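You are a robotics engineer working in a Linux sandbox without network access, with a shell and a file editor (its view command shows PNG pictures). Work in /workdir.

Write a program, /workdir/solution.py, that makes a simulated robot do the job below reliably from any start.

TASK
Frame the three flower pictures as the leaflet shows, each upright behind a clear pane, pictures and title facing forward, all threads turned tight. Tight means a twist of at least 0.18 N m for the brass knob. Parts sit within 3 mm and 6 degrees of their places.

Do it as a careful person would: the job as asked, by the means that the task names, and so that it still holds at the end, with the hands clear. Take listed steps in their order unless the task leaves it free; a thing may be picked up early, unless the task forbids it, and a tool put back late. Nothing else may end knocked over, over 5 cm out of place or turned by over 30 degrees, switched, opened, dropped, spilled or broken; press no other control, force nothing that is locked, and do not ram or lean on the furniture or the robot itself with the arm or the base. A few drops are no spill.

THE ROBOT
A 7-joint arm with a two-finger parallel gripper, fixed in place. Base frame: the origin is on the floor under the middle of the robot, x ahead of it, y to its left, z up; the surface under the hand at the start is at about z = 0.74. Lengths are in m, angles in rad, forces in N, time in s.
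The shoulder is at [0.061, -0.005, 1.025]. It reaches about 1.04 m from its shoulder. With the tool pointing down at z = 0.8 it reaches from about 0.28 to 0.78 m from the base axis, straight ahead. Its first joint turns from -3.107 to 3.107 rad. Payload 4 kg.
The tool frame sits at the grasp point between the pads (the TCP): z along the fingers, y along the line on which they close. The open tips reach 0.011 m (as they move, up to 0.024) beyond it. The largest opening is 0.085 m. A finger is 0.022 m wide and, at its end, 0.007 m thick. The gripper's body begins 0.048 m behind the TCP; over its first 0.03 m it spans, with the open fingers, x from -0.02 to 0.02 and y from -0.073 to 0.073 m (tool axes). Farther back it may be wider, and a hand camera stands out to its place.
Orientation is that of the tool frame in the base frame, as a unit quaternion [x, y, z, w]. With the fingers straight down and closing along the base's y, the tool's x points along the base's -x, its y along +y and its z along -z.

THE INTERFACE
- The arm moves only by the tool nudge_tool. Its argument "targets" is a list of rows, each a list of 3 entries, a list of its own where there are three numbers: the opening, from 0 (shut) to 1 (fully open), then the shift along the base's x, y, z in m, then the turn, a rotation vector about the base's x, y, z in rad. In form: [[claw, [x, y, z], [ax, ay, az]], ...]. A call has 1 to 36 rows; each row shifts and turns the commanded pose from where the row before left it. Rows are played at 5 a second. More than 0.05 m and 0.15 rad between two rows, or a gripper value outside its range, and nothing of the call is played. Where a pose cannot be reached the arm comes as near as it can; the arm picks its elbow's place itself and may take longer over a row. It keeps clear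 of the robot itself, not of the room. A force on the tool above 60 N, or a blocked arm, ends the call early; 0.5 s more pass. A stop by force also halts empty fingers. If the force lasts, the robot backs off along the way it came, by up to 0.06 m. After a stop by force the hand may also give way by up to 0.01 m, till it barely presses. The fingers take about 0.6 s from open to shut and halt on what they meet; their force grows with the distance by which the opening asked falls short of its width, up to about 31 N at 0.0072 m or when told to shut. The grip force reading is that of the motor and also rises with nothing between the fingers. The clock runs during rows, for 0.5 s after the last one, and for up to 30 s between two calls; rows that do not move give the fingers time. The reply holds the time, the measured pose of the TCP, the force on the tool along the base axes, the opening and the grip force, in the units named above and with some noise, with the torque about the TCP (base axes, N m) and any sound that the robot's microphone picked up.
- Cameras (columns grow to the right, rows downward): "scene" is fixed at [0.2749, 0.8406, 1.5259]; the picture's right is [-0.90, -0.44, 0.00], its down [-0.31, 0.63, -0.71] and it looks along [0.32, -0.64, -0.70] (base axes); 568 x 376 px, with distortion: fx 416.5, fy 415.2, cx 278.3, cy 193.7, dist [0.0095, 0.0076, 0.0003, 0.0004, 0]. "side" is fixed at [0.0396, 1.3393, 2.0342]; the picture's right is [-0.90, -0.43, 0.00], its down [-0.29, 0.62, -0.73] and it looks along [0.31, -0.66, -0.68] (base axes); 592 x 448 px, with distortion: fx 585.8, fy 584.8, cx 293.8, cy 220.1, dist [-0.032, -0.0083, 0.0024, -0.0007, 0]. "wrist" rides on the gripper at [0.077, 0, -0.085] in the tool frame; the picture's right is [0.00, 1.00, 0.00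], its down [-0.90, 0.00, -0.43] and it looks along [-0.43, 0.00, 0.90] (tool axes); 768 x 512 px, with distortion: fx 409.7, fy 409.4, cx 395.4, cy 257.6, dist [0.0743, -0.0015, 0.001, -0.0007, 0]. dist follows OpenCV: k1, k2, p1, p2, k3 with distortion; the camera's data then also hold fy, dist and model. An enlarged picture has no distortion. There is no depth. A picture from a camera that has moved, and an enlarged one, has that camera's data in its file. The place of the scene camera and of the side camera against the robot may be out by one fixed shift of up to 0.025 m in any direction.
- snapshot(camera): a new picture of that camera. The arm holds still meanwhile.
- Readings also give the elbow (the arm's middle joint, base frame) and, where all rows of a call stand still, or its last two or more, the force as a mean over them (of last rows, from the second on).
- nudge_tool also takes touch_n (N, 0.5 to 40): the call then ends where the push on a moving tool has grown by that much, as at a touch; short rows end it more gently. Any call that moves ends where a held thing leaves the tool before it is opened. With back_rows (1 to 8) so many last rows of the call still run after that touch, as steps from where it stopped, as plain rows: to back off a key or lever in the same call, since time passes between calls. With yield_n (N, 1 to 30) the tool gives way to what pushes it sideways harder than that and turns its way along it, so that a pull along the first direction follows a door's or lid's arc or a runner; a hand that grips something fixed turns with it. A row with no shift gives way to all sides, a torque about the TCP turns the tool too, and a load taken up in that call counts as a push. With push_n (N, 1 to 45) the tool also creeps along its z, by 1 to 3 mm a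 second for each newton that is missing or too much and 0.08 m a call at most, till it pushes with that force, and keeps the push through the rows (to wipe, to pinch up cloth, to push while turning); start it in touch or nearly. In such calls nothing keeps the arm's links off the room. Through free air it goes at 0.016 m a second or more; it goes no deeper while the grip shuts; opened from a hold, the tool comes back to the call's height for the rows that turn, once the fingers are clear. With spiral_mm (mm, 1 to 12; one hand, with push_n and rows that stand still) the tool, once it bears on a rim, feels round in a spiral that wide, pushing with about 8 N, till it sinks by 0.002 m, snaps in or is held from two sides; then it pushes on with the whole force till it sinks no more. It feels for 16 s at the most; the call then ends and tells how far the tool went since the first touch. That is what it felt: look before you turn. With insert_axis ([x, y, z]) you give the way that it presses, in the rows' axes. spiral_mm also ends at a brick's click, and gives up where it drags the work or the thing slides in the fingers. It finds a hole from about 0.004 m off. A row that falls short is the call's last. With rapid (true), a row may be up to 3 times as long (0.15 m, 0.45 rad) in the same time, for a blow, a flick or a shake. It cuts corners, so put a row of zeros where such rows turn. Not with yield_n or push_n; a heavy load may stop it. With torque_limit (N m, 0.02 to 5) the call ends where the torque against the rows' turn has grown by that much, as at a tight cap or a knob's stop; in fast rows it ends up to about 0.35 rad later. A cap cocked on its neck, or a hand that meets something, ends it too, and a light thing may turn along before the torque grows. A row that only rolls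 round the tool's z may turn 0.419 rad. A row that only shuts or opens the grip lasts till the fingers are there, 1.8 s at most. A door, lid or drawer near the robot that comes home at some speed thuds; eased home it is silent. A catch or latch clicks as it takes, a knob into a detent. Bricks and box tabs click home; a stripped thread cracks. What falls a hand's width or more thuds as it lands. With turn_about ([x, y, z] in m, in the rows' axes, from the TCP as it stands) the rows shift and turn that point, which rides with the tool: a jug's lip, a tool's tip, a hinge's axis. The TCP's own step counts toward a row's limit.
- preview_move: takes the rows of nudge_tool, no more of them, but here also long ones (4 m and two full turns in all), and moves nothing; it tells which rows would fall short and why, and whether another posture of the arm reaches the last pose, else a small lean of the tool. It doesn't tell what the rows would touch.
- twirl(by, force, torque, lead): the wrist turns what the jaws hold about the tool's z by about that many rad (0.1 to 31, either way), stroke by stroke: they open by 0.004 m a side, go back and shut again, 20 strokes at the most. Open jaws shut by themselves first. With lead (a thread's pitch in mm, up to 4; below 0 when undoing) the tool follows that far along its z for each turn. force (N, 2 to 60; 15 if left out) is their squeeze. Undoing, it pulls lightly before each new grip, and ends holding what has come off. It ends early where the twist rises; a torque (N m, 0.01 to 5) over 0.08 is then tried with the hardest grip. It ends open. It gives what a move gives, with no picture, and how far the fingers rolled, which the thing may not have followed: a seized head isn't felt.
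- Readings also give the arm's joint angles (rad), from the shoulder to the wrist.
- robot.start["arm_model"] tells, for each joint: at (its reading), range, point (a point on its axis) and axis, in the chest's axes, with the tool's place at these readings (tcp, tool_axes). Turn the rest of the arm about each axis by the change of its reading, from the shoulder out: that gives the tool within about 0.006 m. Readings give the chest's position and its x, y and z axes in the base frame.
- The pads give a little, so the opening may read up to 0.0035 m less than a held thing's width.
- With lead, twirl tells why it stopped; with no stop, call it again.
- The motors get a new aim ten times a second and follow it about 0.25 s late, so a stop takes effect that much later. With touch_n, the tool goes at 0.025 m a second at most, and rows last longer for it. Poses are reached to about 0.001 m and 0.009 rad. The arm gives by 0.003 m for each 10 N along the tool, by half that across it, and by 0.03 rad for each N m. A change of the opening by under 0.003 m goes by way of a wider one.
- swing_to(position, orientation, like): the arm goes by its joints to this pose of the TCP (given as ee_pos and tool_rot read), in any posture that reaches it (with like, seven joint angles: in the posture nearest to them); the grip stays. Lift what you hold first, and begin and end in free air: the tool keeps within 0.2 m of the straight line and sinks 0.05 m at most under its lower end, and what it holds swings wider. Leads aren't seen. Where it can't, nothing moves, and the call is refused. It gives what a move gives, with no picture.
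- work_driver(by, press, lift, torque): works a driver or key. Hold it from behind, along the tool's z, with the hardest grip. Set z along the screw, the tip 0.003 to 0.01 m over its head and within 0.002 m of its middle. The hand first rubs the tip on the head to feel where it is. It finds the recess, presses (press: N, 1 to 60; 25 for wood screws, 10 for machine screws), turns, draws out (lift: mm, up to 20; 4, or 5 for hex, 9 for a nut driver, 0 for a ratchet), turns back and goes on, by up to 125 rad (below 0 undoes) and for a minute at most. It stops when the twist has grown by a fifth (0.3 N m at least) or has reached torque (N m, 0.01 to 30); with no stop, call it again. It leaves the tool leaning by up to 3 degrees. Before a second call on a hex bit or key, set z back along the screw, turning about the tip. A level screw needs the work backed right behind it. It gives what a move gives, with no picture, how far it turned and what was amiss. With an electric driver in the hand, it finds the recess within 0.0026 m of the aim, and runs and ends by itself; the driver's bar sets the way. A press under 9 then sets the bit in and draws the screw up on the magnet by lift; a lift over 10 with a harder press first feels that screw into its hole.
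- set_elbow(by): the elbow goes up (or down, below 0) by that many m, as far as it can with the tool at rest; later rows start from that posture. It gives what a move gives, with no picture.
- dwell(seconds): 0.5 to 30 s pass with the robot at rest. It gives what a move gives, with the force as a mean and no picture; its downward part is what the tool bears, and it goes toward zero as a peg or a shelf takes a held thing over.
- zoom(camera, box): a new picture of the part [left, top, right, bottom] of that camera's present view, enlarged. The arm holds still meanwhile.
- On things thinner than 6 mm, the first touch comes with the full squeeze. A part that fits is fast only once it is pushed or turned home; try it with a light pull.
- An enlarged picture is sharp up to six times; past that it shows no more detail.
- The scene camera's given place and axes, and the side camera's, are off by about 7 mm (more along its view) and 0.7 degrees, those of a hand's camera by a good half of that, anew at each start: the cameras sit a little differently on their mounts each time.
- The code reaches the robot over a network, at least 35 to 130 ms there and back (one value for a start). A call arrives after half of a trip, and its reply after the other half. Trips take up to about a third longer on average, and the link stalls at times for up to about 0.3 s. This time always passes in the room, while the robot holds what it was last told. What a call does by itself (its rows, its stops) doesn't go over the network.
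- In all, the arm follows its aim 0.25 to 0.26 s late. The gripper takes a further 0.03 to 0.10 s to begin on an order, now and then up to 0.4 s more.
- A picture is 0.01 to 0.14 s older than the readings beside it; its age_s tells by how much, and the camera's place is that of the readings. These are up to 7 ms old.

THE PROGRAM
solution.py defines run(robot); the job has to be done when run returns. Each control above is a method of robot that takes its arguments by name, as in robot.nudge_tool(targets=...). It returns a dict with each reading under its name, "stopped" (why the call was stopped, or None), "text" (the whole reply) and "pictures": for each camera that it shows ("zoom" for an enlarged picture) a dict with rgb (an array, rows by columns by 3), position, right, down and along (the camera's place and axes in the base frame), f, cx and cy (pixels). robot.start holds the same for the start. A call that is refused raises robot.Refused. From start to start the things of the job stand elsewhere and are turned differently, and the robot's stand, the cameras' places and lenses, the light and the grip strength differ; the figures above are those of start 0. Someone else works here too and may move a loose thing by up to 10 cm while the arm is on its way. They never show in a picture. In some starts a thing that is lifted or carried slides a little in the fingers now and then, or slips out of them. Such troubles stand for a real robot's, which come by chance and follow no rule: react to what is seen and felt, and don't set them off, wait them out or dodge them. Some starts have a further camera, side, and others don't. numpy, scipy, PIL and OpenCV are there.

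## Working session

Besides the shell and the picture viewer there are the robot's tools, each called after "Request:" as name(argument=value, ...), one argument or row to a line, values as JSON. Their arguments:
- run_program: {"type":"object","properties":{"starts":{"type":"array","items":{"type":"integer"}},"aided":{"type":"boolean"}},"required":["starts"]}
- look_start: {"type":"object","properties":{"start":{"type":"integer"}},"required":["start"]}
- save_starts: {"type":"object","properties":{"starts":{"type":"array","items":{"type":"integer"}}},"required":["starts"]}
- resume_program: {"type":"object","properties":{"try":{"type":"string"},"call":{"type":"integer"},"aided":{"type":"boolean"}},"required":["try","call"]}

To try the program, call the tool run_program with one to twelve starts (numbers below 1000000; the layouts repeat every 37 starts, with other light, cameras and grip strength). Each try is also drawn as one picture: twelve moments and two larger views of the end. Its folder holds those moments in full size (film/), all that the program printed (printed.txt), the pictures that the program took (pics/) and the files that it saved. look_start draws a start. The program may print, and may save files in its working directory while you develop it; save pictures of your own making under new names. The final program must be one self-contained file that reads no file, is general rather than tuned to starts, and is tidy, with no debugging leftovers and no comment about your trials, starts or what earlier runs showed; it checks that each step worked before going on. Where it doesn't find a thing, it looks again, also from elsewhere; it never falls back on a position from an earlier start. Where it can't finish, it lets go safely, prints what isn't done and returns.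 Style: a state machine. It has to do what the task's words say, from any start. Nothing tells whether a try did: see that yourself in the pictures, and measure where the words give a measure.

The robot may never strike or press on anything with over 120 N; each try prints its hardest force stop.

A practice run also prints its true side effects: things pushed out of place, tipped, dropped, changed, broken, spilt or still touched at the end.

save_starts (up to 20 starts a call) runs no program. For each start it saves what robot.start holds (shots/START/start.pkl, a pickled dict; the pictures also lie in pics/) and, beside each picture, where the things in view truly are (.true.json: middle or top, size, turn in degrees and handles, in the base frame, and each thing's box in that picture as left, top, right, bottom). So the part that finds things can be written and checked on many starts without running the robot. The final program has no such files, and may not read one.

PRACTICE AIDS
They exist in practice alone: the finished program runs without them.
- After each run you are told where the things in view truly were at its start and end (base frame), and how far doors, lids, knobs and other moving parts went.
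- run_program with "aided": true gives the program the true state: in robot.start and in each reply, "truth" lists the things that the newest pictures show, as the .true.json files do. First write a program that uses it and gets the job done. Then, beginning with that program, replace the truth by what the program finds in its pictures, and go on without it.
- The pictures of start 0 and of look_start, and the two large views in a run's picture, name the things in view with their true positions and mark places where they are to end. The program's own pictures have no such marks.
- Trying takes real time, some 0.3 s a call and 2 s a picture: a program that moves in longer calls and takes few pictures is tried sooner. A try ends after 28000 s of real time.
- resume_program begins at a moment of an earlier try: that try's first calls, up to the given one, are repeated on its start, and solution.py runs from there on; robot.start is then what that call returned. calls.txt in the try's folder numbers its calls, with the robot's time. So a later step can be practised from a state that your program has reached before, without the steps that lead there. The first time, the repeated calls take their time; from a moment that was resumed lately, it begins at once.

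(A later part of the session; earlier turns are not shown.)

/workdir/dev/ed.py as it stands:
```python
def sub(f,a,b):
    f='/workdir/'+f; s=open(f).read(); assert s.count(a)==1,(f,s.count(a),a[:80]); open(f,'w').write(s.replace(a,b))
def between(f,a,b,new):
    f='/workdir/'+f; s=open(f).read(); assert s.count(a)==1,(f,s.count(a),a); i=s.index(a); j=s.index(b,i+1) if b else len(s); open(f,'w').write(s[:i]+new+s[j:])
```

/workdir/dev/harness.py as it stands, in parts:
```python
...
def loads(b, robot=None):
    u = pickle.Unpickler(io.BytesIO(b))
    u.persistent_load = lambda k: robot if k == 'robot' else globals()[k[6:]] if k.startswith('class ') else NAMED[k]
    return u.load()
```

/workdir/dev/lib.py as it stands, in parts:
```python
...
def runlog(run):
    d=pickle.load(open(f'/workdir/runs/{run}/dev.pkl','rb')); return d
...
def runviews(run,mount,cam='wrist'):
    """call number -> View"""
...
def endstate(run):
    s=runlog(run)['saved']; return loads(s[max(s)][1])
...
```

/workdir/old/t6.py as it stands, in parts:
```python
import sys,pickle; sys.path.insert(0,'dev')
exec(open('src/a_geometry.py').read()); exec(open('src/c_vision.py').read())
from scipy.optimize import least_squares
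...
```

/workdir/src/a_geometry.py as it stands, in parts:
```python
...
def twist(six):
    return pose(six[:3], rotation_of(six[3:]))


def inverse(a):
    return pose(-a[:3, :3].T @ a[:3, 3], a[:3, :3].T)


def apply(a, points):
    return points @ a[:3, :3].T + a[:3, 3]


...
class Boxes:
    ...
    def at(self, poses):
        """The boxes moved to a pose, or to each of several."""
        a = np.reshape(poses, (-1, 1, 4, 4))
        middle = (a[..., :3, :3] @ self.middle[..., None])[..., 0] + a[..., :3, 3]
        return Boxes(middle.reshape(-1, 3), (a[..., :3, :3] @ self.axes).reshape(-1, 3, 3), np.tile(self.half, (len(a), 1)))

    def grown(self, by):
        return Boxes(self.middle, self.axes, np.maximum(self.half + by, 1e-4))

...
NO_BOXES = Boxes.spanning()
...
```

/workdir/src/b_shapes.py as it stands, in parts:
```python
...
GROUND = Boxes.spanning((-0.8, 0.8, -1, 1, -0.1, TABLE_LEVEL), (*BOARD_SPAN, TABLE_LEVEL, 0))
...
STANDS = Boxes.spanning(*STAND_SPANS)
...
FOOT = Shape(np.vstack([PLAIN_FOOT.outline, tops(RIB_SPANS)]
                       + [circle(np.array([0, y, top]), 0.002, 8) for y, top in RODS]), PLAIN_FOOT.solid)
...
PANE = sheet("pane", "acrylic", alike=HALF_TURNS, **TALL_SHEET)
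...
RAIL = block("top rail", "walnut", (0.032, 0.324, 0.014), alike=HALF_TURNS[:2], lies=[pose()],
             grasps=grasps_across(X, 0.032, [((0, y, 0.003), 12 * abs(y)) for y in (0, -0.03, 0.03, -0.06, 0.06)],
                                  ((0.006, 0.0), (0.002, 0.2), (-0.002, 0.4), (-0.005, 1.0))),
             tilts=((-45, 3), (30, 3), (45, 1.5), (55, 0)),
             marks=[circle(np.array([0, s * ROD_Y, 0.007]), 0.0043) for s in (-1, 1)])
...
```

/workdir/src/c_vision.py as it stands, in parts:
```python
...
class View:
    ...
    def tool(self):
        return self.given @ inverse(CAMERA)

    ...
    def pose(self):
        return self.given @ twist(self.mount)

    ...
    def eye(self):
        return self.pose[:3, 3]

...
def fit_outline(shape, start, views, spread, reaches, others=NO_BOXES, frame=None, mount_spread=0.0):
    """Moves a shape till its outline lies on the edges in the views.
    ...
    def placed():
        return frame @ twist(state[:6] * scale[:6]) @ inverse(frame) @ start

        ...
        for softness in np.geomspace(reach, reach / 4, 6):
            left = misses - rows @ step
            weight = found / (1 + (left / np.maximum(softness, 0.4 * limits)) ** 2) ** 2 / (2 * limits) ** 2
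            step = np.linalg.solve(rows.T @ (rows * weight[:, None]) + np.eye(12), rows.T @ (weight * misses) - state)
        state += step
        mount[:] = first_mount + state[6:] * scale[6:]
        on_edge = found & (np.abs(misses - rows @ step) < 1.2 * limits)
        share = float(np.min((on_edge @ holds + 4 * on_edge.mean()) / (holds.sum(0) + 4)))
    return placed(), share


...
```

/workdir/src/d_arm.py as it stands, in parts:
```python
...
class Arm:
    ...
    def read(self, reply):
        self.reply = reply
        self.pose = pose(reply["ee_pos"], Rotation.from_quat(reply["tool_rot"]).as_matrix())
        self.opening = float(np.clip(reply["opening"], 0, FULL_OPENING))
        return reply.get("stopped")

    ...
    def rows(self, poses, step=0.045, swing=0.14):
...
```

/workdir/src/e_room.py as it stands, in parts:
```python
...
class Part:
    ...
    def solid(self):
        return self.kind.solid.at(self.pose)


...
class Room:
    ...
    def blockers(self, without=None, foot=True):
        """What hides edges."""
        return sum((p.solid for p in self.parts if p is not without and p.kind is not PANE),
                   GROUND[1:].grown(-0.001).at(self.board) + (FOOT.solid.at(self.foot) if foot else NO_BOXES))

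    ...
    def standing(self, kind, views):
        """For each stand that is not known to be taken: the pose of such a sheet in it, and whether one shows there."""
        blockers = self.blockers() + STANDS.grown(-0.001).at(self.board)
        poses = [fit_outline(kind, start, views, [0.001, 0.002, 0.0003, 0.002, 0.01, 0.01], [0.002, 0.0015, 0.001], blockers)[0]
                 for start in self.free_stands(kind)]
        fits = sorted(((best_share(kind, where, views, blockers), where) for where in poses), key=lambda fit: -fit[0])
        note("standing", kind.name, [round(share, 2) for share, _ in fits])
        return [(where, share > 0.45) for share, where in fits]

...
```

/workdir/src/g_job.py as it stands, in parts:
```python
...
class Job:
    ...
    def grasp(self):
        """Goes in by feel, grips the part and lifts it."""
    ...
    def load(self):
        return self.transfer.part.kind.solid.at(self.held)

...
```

View /workdir/pics/m.png

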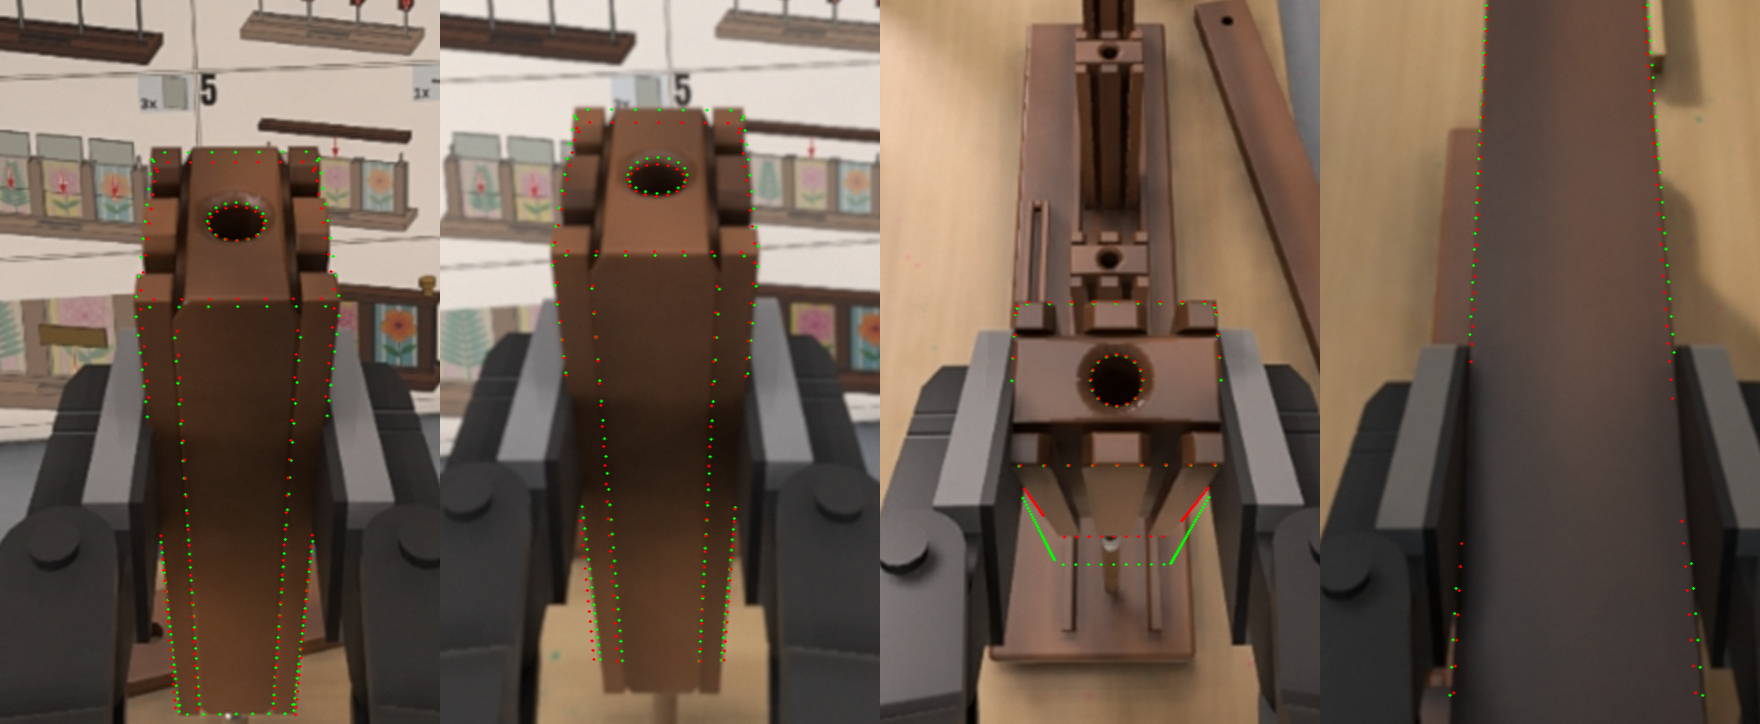

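```bash
cd /workdir && python - <<'E'
exec(open('/workdir/dev/ed.py').read())
sub('src/c_vision.py','''    return placed(), share
''','''    global LAST; LAST = (rows[:, :6], on_edge, found, misses - rows @ step, limits)
    return placed(), share
''')
sub('src/e_room.py','''        return sum((p.solid for p in self.parts if p is not without and p.kind is not PANE),
                   GROUND[1:].grown(-0.001).at(self.board) + (FOOT.solid.at(self.foot) if foot else NO_BOXES))''',
'''        return sum((p.solid for p in self.parts if p is not without and p.kind is not PANE),
                   (GROUND[1:] + STANDS).grown(-0.001).at(self.board) + (FOOT.solid.at(self.foot) if foot else NO_BOXES))''')
sub('src/e_room.py','''blockers = self.blockers() + STANDS.grown(-0.001).at(self.board)
''','''blockers = self.blockers()
''')
E
cat > t14.py <<'E'
exec(open('/workdir/dev/lib.py').read())
import scipy.linalg as sl
rng=np.random.default_rng(0); data=[]
for run in sys.argv[2:]:
    d=runlog(run); S0=endstate(run); V=runviews(run,S0['arm'].mount); seenk=set()
    for n,(name,b) in sorted(d['saved'].items()):
        if name!='align' or n+1 not in V: continue
        S=loads(b); nxt=loads(d['saved'][min(k for k in d['saved'] if k>n)][1]); t=S['transfer']; kind=t.part.kind
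        if S['misses']: continue
        v=V[n+1]; true=v.tool@nxt['held']; pads=v.tool@pose(.015*Z); bl=S['room'].blockers(t.part); H=[]
        for k in range(36):
            sl_=twist((rng.uniform(-.012,.012),0,rng.uniform(-.012,.012),0,rng.uniform(-.2,.2),0)) if k else pose()
            w,sh=fit_outline(kind,pads@sl_@inverse(pads)@true,[v],[0.003, 0.0004, 0.003, 0.004, 0.04, 0.004],[.005,.003,.002,.001,.001] if k else [.002,.001],bl,pads)
            e=apply(w,kind.lower_end)-apply(true,kind.lower_end); ee=max(np.linalg.norm((apply(w,y*Y)-apply(true,y*Y))) for y in (-.144,.144)) if kind is RAIL else np.linalg.norm(e[:2])
            H.append((ee*1e3,sh,LAST))
        data.append((run,n+1,kind.name,t.grasp.tilt,H))
pickle.dump(data,open(sys.argv[1],'wb'))
E
export OMP_NUM_THREADS=1; (python t14.py /tmp/h1.pkl 014_start1 014_start16 & python t14.py /tmp/h2.pkl 014_start5; wait)
cat > t15.py <<'E'
import pickle,numpy as np,scipy.linalg as sl
D=pickle.load(open('/tmp/h1.pkl','rb'))+pickle.load(open('/tmp/h2.pkl','rb'))
def eig(L):
    r,on,f,res,lim=L; r=r[:,[0,2,4]]; A=r.T@r; B=(r*on[:,None]).T@r; R=np.eye(3)*2*.003**2*.1
    return sl.eigh(B+R*on.mean()*.5,A+R)[0][0]
def soft(L):
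    r,on,f,res,lim=L; w=f*np.exp(-(res/lim)**2); r=r[:,[0,2,4]]; A=r.T@r; B=(r*w[:,None]).T@r; R=np.eye(3)*2*.003**2*.1
    return sl.eigh(B+R*w.mean()*.5,A+R)[0][0]
def cnt(L): return L[1].sum()-.5*(~L[1]).sum()
def mean(L): return L[1].mean()
for run,n,k,tilt,H in D:
    out=f'{run[-2:]} {n} {k[:6]} {tilt} conv {sum(h[0]<1.5 for h in H[1:])}'
    for name,fn in (('share',None),('eig',eig),('soft',soft),('cnt',cnt)):
        sc=np.array([fn(h[2]) if fn else h[1] for h in H]); e=np.array([h[0] for h in H]); bad=e>2
        out+=f' | {name} {sc[0]:.2f} {sc[bad].max() if bad.any() else 0:.2f}'+('!' if bad.any() and sc[bad].max()>sc[0] else ' ')
    print(out)
E
python t15.py
```

```text
t1 45 post 75 conv 10 | share 0.91 0.80  | eig 0.86 0.58  | soft 0.51 0.45  | cnt 162.00 138.50 
t1 69 post 75 conv 7 | share 0.94 0.68  | eig 0.90 0.73  | soft 0.77 0.53  | cnt 156.50 95.50 
t1 115 post 90 conv 0 | share 0.67 0.73! | eig 0.59 0.58  | soft 0.51 0.53! | cnt 85.50 76.50 
t1 135 post 10 conv 11 | share 0.92 0.70  | eig 0.84 0.64  | soft 0.73 0.60  | cnt 165.00 114.50 
t1 156 post 75 conv 18 | share 0.82 0.59  | eig 0.79 0.44  | soft 0.70 0.42  | cnt 101.00 69.50 
t1 176 post 55 conv 4 | share 0.80 0.65  | eig 0.48 0.45  | soft 0.47 0.37  | cnt 62.50 48.50 
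t1 199 fern p 60 conv 9 | share 0.97 0.49  | eig 0.93 0.42  | soft 0.85 0.34  | cnt 142.50 77.00 
16 45 post 75 conv 12 | share 0.73 0.72  | eig 0.66 0.45  | soft 0.55 0.38  | cnt 124.50 98.00 
16 65 post 75 conv 11 | share 0.80 0.73  | eig 0.77 0.77  | soft 0.67 0.53  | cnt 148.00 121.00 
16 88 post 90 conv 4 | share 0.80 0.81! | eig 0.76 0.76! | soft 0.67 0.54  | cnt 81.50 85.00!
16 118 post 0 conv 10 | share 0.95 0.67  | eig 0.85 0.49  | soft 0.64 0.43  | cnt 102.00 94.50 
16 136 post 15 conv 13 | share 0.86 0.47  | eig 0.77 0.44  | soft 0.69 0.34  | cnt 135.00 33.50 
16 158 post 90 conv 2 | share 0.80 0.85! | eig 0.76 0.63  | soft 0.66 0.48  | cnt 84.00 77.00 
16 183 post 5 conv 13 | share 0.91 0.67  | eig 0.81 0.65  | soft 0.57 0.53  | cnt 165.00 111.00 
16 203 fern p 60 conv 4 | share 0.94 0.47  | eig 0.90 0.46  | soft 0.82 0.36  | cnt 138.50 74.50 
16 227 rose p 20 conv 18 | share 0.93 0.54  | eig 0.89 0.39  | soft 0.78 0.31  | cnt 140.00 75.00 
16 247 poppy  25 conv 15 | share 0.94 0.93  | eig 0.85 0.49  | soft 0.74 0.45  | cnt 135.50 148.00!
16 266 pane 15 conv 8 | share 0.93 0.40  | eig 0.91 0.39  | soft 0.88 0.34  | cnt 140.00 62.50 
16 287 pane 20 conv 6 | share 0.89 0.58  | eig 0.85 0.54  | soft 0.77 0.41  | cnt 131.50 82.00 
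16 306 pane 25 conv 8 | share 0.75 0.47  | eig 0.62 0.37  | soft 0.61 0.30  | cnt 112.50 49.50 
t5 47 post 65 conv 17 | share 0.80 0.68  | eig 0.49 0.60! | soft 0.42 0.50! | cnt 145.50 124.00 
t5 68 post 65 conv 9 | share 0.74 0.61  | eig 0.73 0.53  | soft 0.61 0.42  | cnt 109.00 88.00 
t5 91 post 65 conv 15 | share 0.86 0.68  | eig 0.80 0.42  | soft 0.66 0.38  | cnt 135.50 93.00 
t5 111 post 65 conv 8 | share 0.89 0.64  | eig 0.87 0.56  | soft 0.61 0.40  | cnt 150.50 104.50 
t5 135 fern p 60 conv 7 | share 0.96 0.55  | eig 0.91 0.48  | soft 0.90 0.37  | cnt 141.00 72.00 
t5 158 rose p 20 conv 22 | share 0.91 0.55  | eig 0.84 0.49  | soft 0.63 0.36  | cnt 134.00 83.00 
t5 177 poppy  60 conv 11 | share 0.87 0.59  | eig 0.88 0.51  | soft 0.72 0.37  | cnt 134.00 89.00 
t5 202 pane 25 conv 7 | share 0.95 0.48  | eig 0.90 0.48  | soft 0.73 0.40  | cnt 142.00 75.00 
t5 222 pane 25 conv 9 | share 0.95 0.48  | eig 0.90 0.48  | soft 0.85 0.39  | cnt 144.00 82.00 
t5 257 pane 20 conv 13 | share 0.91 0.39  | eig 0.90 0.38  | soft 0.84 0.31  | cnt 140.00 79.50 
t5 279 top ra -15 conv 3 | share 0.98 1.00! | eig 0.49 0.50! | soft 0.49 0.49! | cnt 109.00 112.50!
t5 300 top ra 55 conv 0 | share 0.69 0.77! | eig 0.46 0.65! | soft 0.37 0.55! | cnt 120.00 131.50!
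t5 326 knob 20 conv 6 | share 0.86 0.90! | eig 0.31 0.62! | soft 0.29 0.45! | cnt 39.00 42.50!
t5 346 knob 20 conv 5 | share 0.82 0.76  | eig 0.30 0.46! | soft 0.26 0.36! | cnt 40.50 34.50 
```

```bash
cd /workdir && ls && wc -l src/*.py && cat src/a_geometry.py src/b_shapes.py
```

```text
build.py
dev
old
pics
runs
shots
solution.py
src
start0
t1.py
t10.py
t11.py
t12.py
t13.py
t14.py
t15.py
t2.py
t3.py
t4.py
t5.py
t6.py
t7.py
t8.py
t9.py
  169 src/a_geometry.py
  211 src/b_shapes.py
  180 src/c_vision.py
  230 src/d_arm.py
  316 src/e_room.py
  156 src/f_plan.py
  485 src/g_job.py
 1747 total
"""Builds the standing frame: posts, pictures, panes, top rail, knobs and title plate.

Poses are 4 x 4 matrices in the base frame unless said otherwise. The foot's frame has its origin
under the middle of its row of rods, x to the back, y to the left and z up. The board's frame is
that of the foot where the foot belongs, and a part's frame has these same axes when the part sits
in its place.
"""
import copy
import functools
import itertools
from collections import Counter
from dataclasses import dataclass, replace

import cv2
import numpy as np
from scipy.spatial.transform import Rotation

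X, Y, Z = np.eye(3)


# ---------------------------------------------------------------------------------- poses

def unit(v):
    return v / np.maximum(np.linalg.norm(v, axis=-1, keepdims=True), 1e-12)


def pose(position=(0, 0, 0), rotation=None):
    matrix = np.eye(4)
    matrix[:3, 3] = position
    if rotation is not None:
        matrix[:3, :3] = rotation
    return matrix


def rotation_of(vector):
    return cv2.Rodrigues(np.asarray(vector, float))[0]


def turn(axis, degrees):
    return pose(rotation=rotation_of(np.radians(degrees) * axis))


def twist(six):
    return pose(six[:3], rotation_of(six[3:]))


def inverse(a):
    return pose(-a[:3, :3].T @ a[:3, 3], a[:3, :3].T)


def apply(a, points):
    return points @ a[:3, :3].T + a[:3, 3]


def shifted(a, by):
    return pose(a[:3, 3] + by, a[:3, :3])


def turn_between(a, b):
    return Rotation.from_matrix(b[:3, :3] @ a[:3, :3].T).as_rotvec()


def distance(a, b):
    return float(np.linalg.norm(b[:3, 3] - a[:3, 3]))


def angle(a, b):
    return float(np.linalg.norm(turn_between(a, b)))


# ---------------------------------------------------------------------------------- boxes

@dataclass
class Boxes:
    """Oriented boxes: middles (n, 3), axes in columns (n, 3, 3) and half sizes (n, 3)."""
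    middle: np.ndarray
    axes: np.ndarray
    half: np.ndarray

    @staticmethod
    def spanning(*spans):
        """From (x0, x1, y0, y1, z0, z1) for each box."""
        s = np.array(spans, float).reshape(-1, 3, 2)
        return Boxes(s.mean(2), np.tile(np.eye(3), (len(s), 1, 1)), np.abs(s[..., 1] - s[..., 0]) / 2)

    @staticmethod
    def of_size(size):
        return Boxes(np.zeros((1, 3)), np.eye(3)[None], np.array([size]) / 2)

    def __add__(self, other):
        return Boxes(np.vstack([self.middle, other.middle]), np.vstack([self.axes, other.axes]),
                     np.vstack([self.half, other.half]))

    def __getitem__(self, which):
        return Boxes(self.middle[which], self.axes[which], self.half[which])

    def at(self, poses):
        """The boxes moved to a pose, or to each of several."""
        a = np.reshape(poses, (-1, 1, 4, 4))
        middle = (a[..., :3, :3] @ self.middle[..., None])[..., 0] + a[..., :3, 3]
        return Boxes(middle.reshape(-1, 3), (a[..., :3, :3] @ self.axes).reshape(-1, 3, 3), np.tile(self.half, (len(a), 1)))

    def grown(self, by):
        return Boxes(self.middle, self.axes, np.maximum(self.half + by, 1e-4))

    def corners(self):
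        signs = np.array(list(itertools.product((-1, 1), repeat=3)))
        return self.middle[:, None] + np.einsum("nij,nkj->nki", self.axes, signs * self.half[:, None])

    def hide(self, eye, points):
        """Which points lie behind or inside a box, seen from the eye."""
        starts = np.einsum("nij,ni->nj", self.axes, eye - self.middle)[..., None]
        rays = self.axes.transpose(0, 2, 1) @ (points - eye).T + 1e-12
        middles, halves = -starts / rays, self.half[..., None] / np.abs(rays)
        enter, leave = (middles - halves).max(1), (middles + halves).min(1)
        return np.any((enter < leave) & (enter < 1) & (enter > 0), axis=0)

    def gap(self, other, most=0.03):
        """The least gap to other boxes, up to most, by separating axes; below 0 where they overlap."""
        offset = other.middle[None] - self.middle[:, None]
        mine, theirs = (np.einsum("nij,nj->ni", np.abs(b.axes), b.half) for b in (self, other))
        i, j = np.nonzero((np.abs(offset) - mine[:, None] - theirs).max(2) < most)
        if len(i) == 0:
            return most
        a, b = self.axes[i].transpose(0, 2, 1), other.axes[j].transpose(0, 2, 1)
        across = a[:, :, None, [1, 2, 0]] * b[:, None, :, [2, 0, 1]] - a[:, :, None, [2, 0, 1]] * b[:, None, :, [1, 2, 0]]
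        axes = np.concatenate([a, b, unit(across.reshape(-1, 9, 3) + 1e-9)], 1)
        apart = np.abs(axes @ offset[i, j][..., None]) - np.abs(axes @ self.axes[i]) @ self.half[i][..., None] \
            - np.abs(axes @ other.axes[j]) @ other.half[j][..., None]
        return min(most, float(apart.max(1).min()))

    def clear_of(self, other, margin):
        return self.gap(other, margin) >= margin


NO_BOXES = Boxes.spanning()


# ---------------------------------------------------------------------------------- outlines
# An outline has one row for each point: place (3), tangent (3) and the radius by which a round
# surface stands off that place, to the left or the right as seen.

def line(a, b, step=0.004, radius=0.0):
    a, b = np.array(a, float), np.array(b, float)
    count = max(2, round(np.linalg.norm(b - a) / step))
    points = a + (np.arange(count)[:, None] + 0.5) / count * (b - a)
    return np.c_[points, np.tile(unit(b - a), (count, 1)), np.full(count, radius)]


def circle(middle, radius, count=16):
    t = np.arange(count) * 2 * np.pi / count
    return np.c_[middle + radius * np.c_[np.cos(t), np.sin(t), 0 * t], -np.sin(t), np.cos(t), 0 * t, 0 * t]


def rectangle(x0, x1, y0, y1, z, step=0.004):
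    corners = [(x0, y0, z), (x1, y0, z), (x1, y1, z), (x0, y1, z)]
    return np.vstack([line(corners[i - 1], corners[i], step) for i in range(4)])


def cuboid(size, step=0.004):
    x, y, z = np.array(size) / 2
    return np.vstack([rectangle(-x, x, -y, y, s * z, step) for s in (-1, 1)]
                     + [line((s * x, t * y, -z), (s * x, t * y, z), step) for s in (-1, 1) for t in (-1, 1)])


def cylinder(x, y, z0, z1, radius, step=0.004):
    return np.vstack([line((x, y, z0), (x, y, z1), step, s * radius) for s in (-1, 1)])


# ---------------------------------------------------------------------------------- the hand

FULL_OPENING = 0.085
CAMERA = pose((0.0769, 0, -0.0845), np.column_stack([Y, unit(np.array([-0.902, 0, -0.431])),
                                                   unit(np.array([-0.431, 0, 0.902]))]))


def tip_reach(opening):
    """How far the finger tips stand beyond the TCP."""
    return np.sqrt(0.05715 ** 2 - (opening / 2 - 0.005) ** 2) - 0.0321


@functools.lru_cache(64)
def hand(opening, spare=0.0):
    """The gripper with its camera, in the tool frame, with room to spare round all but the finger tips."""
    tip, half, fingers, links = tip_reach(opening), opening / 2, [], []
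    for s in (-1, 1):
        fingers += [(-0.011, 0.011, s * half, s * (half + 0.0075), tip - 0.038, tip),
                    (-0.009, 0.009, s * half, s * (half + 0.0155), tip - 0.040, tip - 0.005)]
        links += [(-0.020, 0.020, s * (half + 0.001 + spare), s * (half + 0.034), tip - 0.070, tip - 0.036)]
    knuckle = 0.062 + 0.165 * opening
    return Boxes.spanning(*fingers) + Boxes.spanning(
        *links, (-0.020, 0.020, -knuckle, knuckle, -0.100, -0.047),
        (-0.038, 0.038, -0.038, 0.038, -0.260, -0.075),
        (-0.055, -0.031, -0.017, 0.017, -0.124, -0.084),
        (0.066, 0.099, -0.022, 0.022, -0.137, -0.087),
        (0.000, 0.079, -0.045, 0.045, -0.173, -0.137),
        (-0.055, 0.055, -0.055, 0.055, -0.370, -0.260)).grown(spare)


def finger_outline(opening):
    """The edges of the pads that the wrist camera sees, in the tool frame."""
    tip, half, lines = tip_reach(opening), opening / 2, []
    for s in (-1, 1):
        inner, outer = s * (half + 0.0015), s * (half + 0.0068)
        lines += [line((0.011, y, tip - 0.036), (0.011, y, tip - 0.008), 0.003) for y in (inner, outer)]
        lines += [line((x, inner + s * 0.001, z), (x, outer - s * 0.001, z), 0.0008)
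                  for x, z in ((0.011, tip - 0.038), (0.0095, tip - 0.0015))]
        lines += [line((-0.011, s * half, tip - 0.02), (-0.011, s * half, tip - 0.006), 0.003),
                  line((-0.006, s * half, tip), (0.006, s * half, tip), 0.003)]
    return np.vstack(lines)


# ---------------------------------------------------------------------------------- board, foot and leaflet

@dataclass(eq=False)
class Shape:
    outline: np.ndarray
    solid: Boxes


def stand_spans(stands, half_length, height):
    return [(x - 0.008, x + 0.008, y - half_length, y + half_length, 0, height) for x, y in stands]


def tops(spans):
    return np.vstack([rectangle(*span[:4], span[5]) for span in spans])


BOARD_SPAN = (-0.230, 0.110, -0.410, 0.410)
TABLE_LEVEL = -0.012
GROUND = Boxes.spanning((-0.8, 0.8, -1, 1, -0.1, TABLE_LEVEL), (*BOARD_SPAN, TABLE_LEVEL, 0))
TALL_STANDS = [(-0.18, 0.27), (-0.07, 0.34), (0.04, 0.26), (-0.04, -0.29), (0.015, -0.29), (0.07, -0.29)]
LOW_STANDS = [(-0.18, 0.10)]
STAND_SPANS = stand_spans(TALL_STANDS, 0.045, 0.014) + stand_spans(LOW_STANDS, 0.040, 0.007)
STANDS = Boxes.spanning(*STAND_SPANS)
BOARD_EDGE = rectangle(*BOARD_SPAN, -0.0003, 0.01)
BOARD = Shape(np.vstack([BOARD_EDGE, tops(STAND_SPANS)]), NO_BOXES)

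FOOT_SPAN = (-0.0498, 0.0338, -0.1695, 0.1695)
ROD_Y, ROD_TOP, PIN_Y, PIN_TOP, ROD_RADIUS = 0.144, 0.158, 0.048, 0.090, 0.003
RODS = [(s * y, top) for s in (-1, 1) for y, top in ((ROD_Y, ROD_TOP), (PIN_Y, PIN_TOP))]
SLOT_X = -0.038
RIB_SPANS = [(s * 0.0157, s * 0.020, -0.16, 0.16, 0.02, 0.0257) for s in (-1, 1)] \
    + [(SLOT_X - 0.006, SLOT_X + 0.006, -0.04, 0.04, 0.02, 0.026)]
FOOT_BODY = Boxes.spanning((*FOOT_SPAN, 0, 0.02), *RIB_SPANS,
                           *[(-ROD_RADIUS, ROD_RADIUS, y - ROD_RADIUS, y + ROD_RADIUS, 0, top) for y, top in RODS])
PLAIN_FOOT = Shape(np.vstack([rectangle(*FOOT_SPAN, 0.019)]
                             + [cylinder(0, y, 0.03, top - 0.01, ROD_RADIUS) for y, top in RODS]),
                   Boxes.spanning((*FOOT_SPAN, 0, 0.0188)))
FOOT = Shape(np.vstack([PLAIN_FOOT.outline, tops(RIB_SPANS)]
                       + [circle(np.array([0, y, top]), 0.002, 8) for y, top in RODS]), PLAIN_FOOT.solid)
PLAIN_FIXTURE = Shape(np.vstack([PLAIN_FOOT.outline, BOARD_EDGE]), FOOT.solid)
FIXTURE = Shape(np.vstack([FOOT.outline, BOARD.outline]), FOOT.solid)

LEAFLET_SPAN = (0.0, 0.297, -0.21, 0.21)    # x runs up the page from the middle of its lower edge
LEAFLET_LEAN = pose((0, 0, -0.005)) @ turn(Y, -60)
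LEAFLET = Shape(rectangle(*LEAFLET_SPAN, 0, 0.01), Boxes.spanning((*LEAFLET_SPAN, -0.1, -0.001)))


# ---------------------------------------------------------------------------------- the parts

HALF_TURNS = [pose(), turn(Z, 180), turn(Y, 180), turn(X, 180)]


@dataclass(eq=False)
class Grasp:
    tool: np.ndarray        # the tool's pose in the part's frame
    width: float
    tilt: float             # degrees between the fingers and the part's down, above 0 with the camera on top
    cost: float


@dataclass(eq=False)
class Kind(Shape):
    name: str
    stuff: str
    size: np.ndarray
    grasps: list
    tilts: tuple            # pairs of tilt and cost for setting the part in; low where the camera sees its lower end
    alike: list             # the turns that leave the part as it is
    lies: list              # the turns in which it can lie on the board
    stands: list = ()       # where on the board it can stand in a slot instead
    slot_depth: float = 0.0
    fall: float = 0.0       # how far it may slide into its place when let go

    def tilt_cost(self, grasp):
        return np.interp(grasp.tilt, *zip(*self.tilts), left=np.inf, right=np.inf)

    @property
    def lower_end(self):
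        return -self.size[2] / 2 * Z


def grasps_across(closing, width, points, depths=((0.007, 0.0), (0.003, 0.5))):
    """Grasps all round a closing axis: the pads reach by each depth beyond each point. Both come with a cost."""
    grasps = []
    for degrees, side in itertools.product(range(-180, 180, 5), (1, -1)):
        rotation = turn(side * closing, degrees)[:3, :3] @ np.column_stack([np.cross(Z, side * closing),
                                                                            side * closing, -Z])
        tilt = round(np.degrees(np.arctan2(rotation[2, 0], -rotation[2, 2])))
        for (point, cost), (depth, extra) in itertools.product(points, depths):
            tool = pose(point - (tip_reach(width) - depth) * rotation[:, 2], rotation)
            grasps.append(Grasp(tool, width, tilt, cost + extra))
    return grasps


def block(name, stuff, size, marks=(), **fields):
    return Kind(np.vstack([cuboid(size, 0.003), *marks]), Boxes.of_size(size), name, stuff, np.array(size), **fields)


def sheet(name, stuff, width, height, **fields):
    """A thin upright part, held by its side edges near the top."""
    ends = (1, -1) if len(fields["alike"]) > 1 else (1,)
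    points = [(end * (height / 2 - down) * Z, cost) for end in ends
              for down, cost in ((0.005, 0), (0.001, 0.4), (-0.002, 0.9))]
    return block(name, stuff, (0.003, width, height), grasps=grasps_across(Y, width, points, ((0.007, 0.0),)),
                 lies=[turn(Y, 90)], **fields)


def knob():
    head, neck = 0.0126, 0.0075
    outline = np.vstack([circle(0.015 * Z, 0.006, 12), circle(0.0115 * Z, head, 24), circle(0.0025 * Z, head, 24),
                         circle(-0.015 * Z, neck), cylinder(0, 0, 0.0025, 0.0115, head, 0.003),
                         cylinder(0, 0, -0.015, -0.002, neck, 0.003)])
    spokes = Boxes.spanning(*[(-0.92 * r, 0.92 * r, -0.38 * r, 0.38 * r, z0, z1)
                              for r, z0, z1 in ((head, 0.0025, 0.0115), (neck, -0.015, 0.0145))])
    spins = [turn(Z, degrees) for degrees in range(0, 360, 30)]
    grasps = [Grasp(spin @ g.tool, g.width, g.tilt, g.cost) for spin in spins[:6]
              for g in grasps_across(Y, 0.025, [(0.006 * Z, 0)])]
    return Kind(outline, spokes.at([turn(Z, degrees) for degrees in (0, 45, 90, 135)]), "knob", "brass",
                np.array([0.025, 0.025, 0.030]), grasps, tilts=((-20, 1.5), (-10, 0.3), (0, 0), (10, 0.3), (20, 1.5)),
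                alike=spins, lies=[pose(), turn(Y, 72)])


POST_POINTS = [(z * Z, cost) for z, cost in ((0.042, 0), (0.02, 0.3), (0, 0.5), (-0.02, 0.3), (-0.042, 0))]
POST = block("post", "walnut", (0.028, 0.022, 0.114), alike=HALF_TURNS, lies=[pose(), turn(Y, 90), turn(X, 90)],
             grasps=grasps_across(Y, 0.022, POST_POINTS) + grasps_across(X, 0.028, POST_POINTS),
             tilts=((-50, 1.5), (-20, 0.7), (0, 0.2), (15, 0.2), (25, 0.8), (45, 0.8), (55, 0), (65, 0), (75, 0.8), (90, 2)),
             marks=[line((s * 0.014, y, -0.054), (s * 0.014, y, 0.054)) for s in (-1, 1) for y in (-0.007, 0.007)]
             + [circle(s * 0.057 * Z, 0.0035) for s in (-1, 1)])
TALL_SHEET = dict(width=0.081, height=0.112, stands=TALL_STANDS, slot_depth=0.014, fall=0.055,
                  tilts=((-45, 1.2), (-15, 0.6), (0, 0.4), (15, 0.2), (25, 0.2), (35, 1.5), (50, 1.5), (55, 0.2), (60, 0), (70, 0.8)))
FERN, ROSE, POPPY = (sheet(f"{name} picture", "card", alike=[pose()], **TALL_SHEET) for name in ("fern", "rose", "poppy"))
PANE = sheet("pane", "acrylic", alike=HALF_TURNS, **TALL_SHEET)
PLATE = sheet("title plate", "brass", 0.070, 0.022, alike=[pose()], stands=LOW_STANDS, slot_depth=0.007,
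              tilts=((25, 2), (45, 0.5), (55, 0), (65, 0), (75, 1)))
RAIL = block("top rail", "walnut", (0.032, 0.324, 0.014), alike=HALF_TURNS[:2], lies=[pose()],
             grasps=grasps_across(X, 0.032, [((0, y, 0.003), 12 * abs(y)) for y in (0, -0.03, 0.03, -0.06, 0.06)],
                                  ((0.006, 0.0), (0.002, 0.2), (-0.002, 0.4), (-0.005, 1.0))),
             tilts=((-45, 3), (30, 3), (45, 1.5), (55, 0)),
             marks=[circle(np.array([0, s * ROD_Y, 0.007]), 0.0043) for s in (-1, 1)])
KNOB = knob()

# The pictures' fronts in 6 x 5 patches: warmth, then purple, from top to bottom and from one side to the middle.
FRONTS = {kind: np.take(front, (0, 1, 2, 1, 0), axis=2).transpose(1, 2, 0) / 10 for kind, front in (
    (FERN, (((-3, -4, -8), (-3, -5, -7), (-3, -6, -6), (-3, -6, -6), (-3, -6, -5), (-2, -4, -3)),
            ((2, 0, -7), (2, -2, -6), (2, -4, -4), (1, -5, -4), (0, -5, -2), (1, -2, -1)))),
    (ROSE, (((3, 0, -1), (4, -1, 0), (4, -1, 0), (4, 1, -1), (4, 2, 1), (3, 2, -3)),
            ((-3, 4, 7), (-3, 9, 10), (-3, 9, 10), (-4, 3, 7), (-5, -9, -3), (-3, -6, -4)))),
    (POPPY, (((-8, 2, 4), (-7, 8, 7), (-4, 9, 8), (-7, -2, 8), (-7, -6, -6), (-6, -7, -6)),
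             ((-2, -2, 0), (-1, 0, 5), (-2, 0, 6), (-2, -1, -1), (-2, -6, -2), (-1, -4, -4)))))}


@dataclass(eq=False)
class Place:
    """Where a part goes, in the foot's frame; entry is how far above it the part begins to engage."""
    kind: Kind
    pose: np.ndarray
    entry: float


BAYS = (0.096, 0.0, -0.096)     # from the viewer's left
PLACES = ([Place(POST, pose((0, y, 0.077)), top - 0.02) for y, top in sorted(RODS, reverse=True)]
          + [Place(kind, pose((0.0065, y, 0.076)), 0.114) for kind, y in zip((FERN, ROSE, POPPY), BAYS)]
          + [Place(PANE, pose((-0.0065, y, 0.076)), 0.114) for y in BAYS]
          + [Place(RAIL, pose((0, 0, 0.141)), ROD_TOP - 0.134)]
          + [Place(KNOB, pose((0, s * ROD_Y, 0.163)), ROD_TOP - 0.148) for s in (1, -1)]
          + [Place(PLATE, pose((SLOT_X, 0, 0.031)), 0.006)])
```

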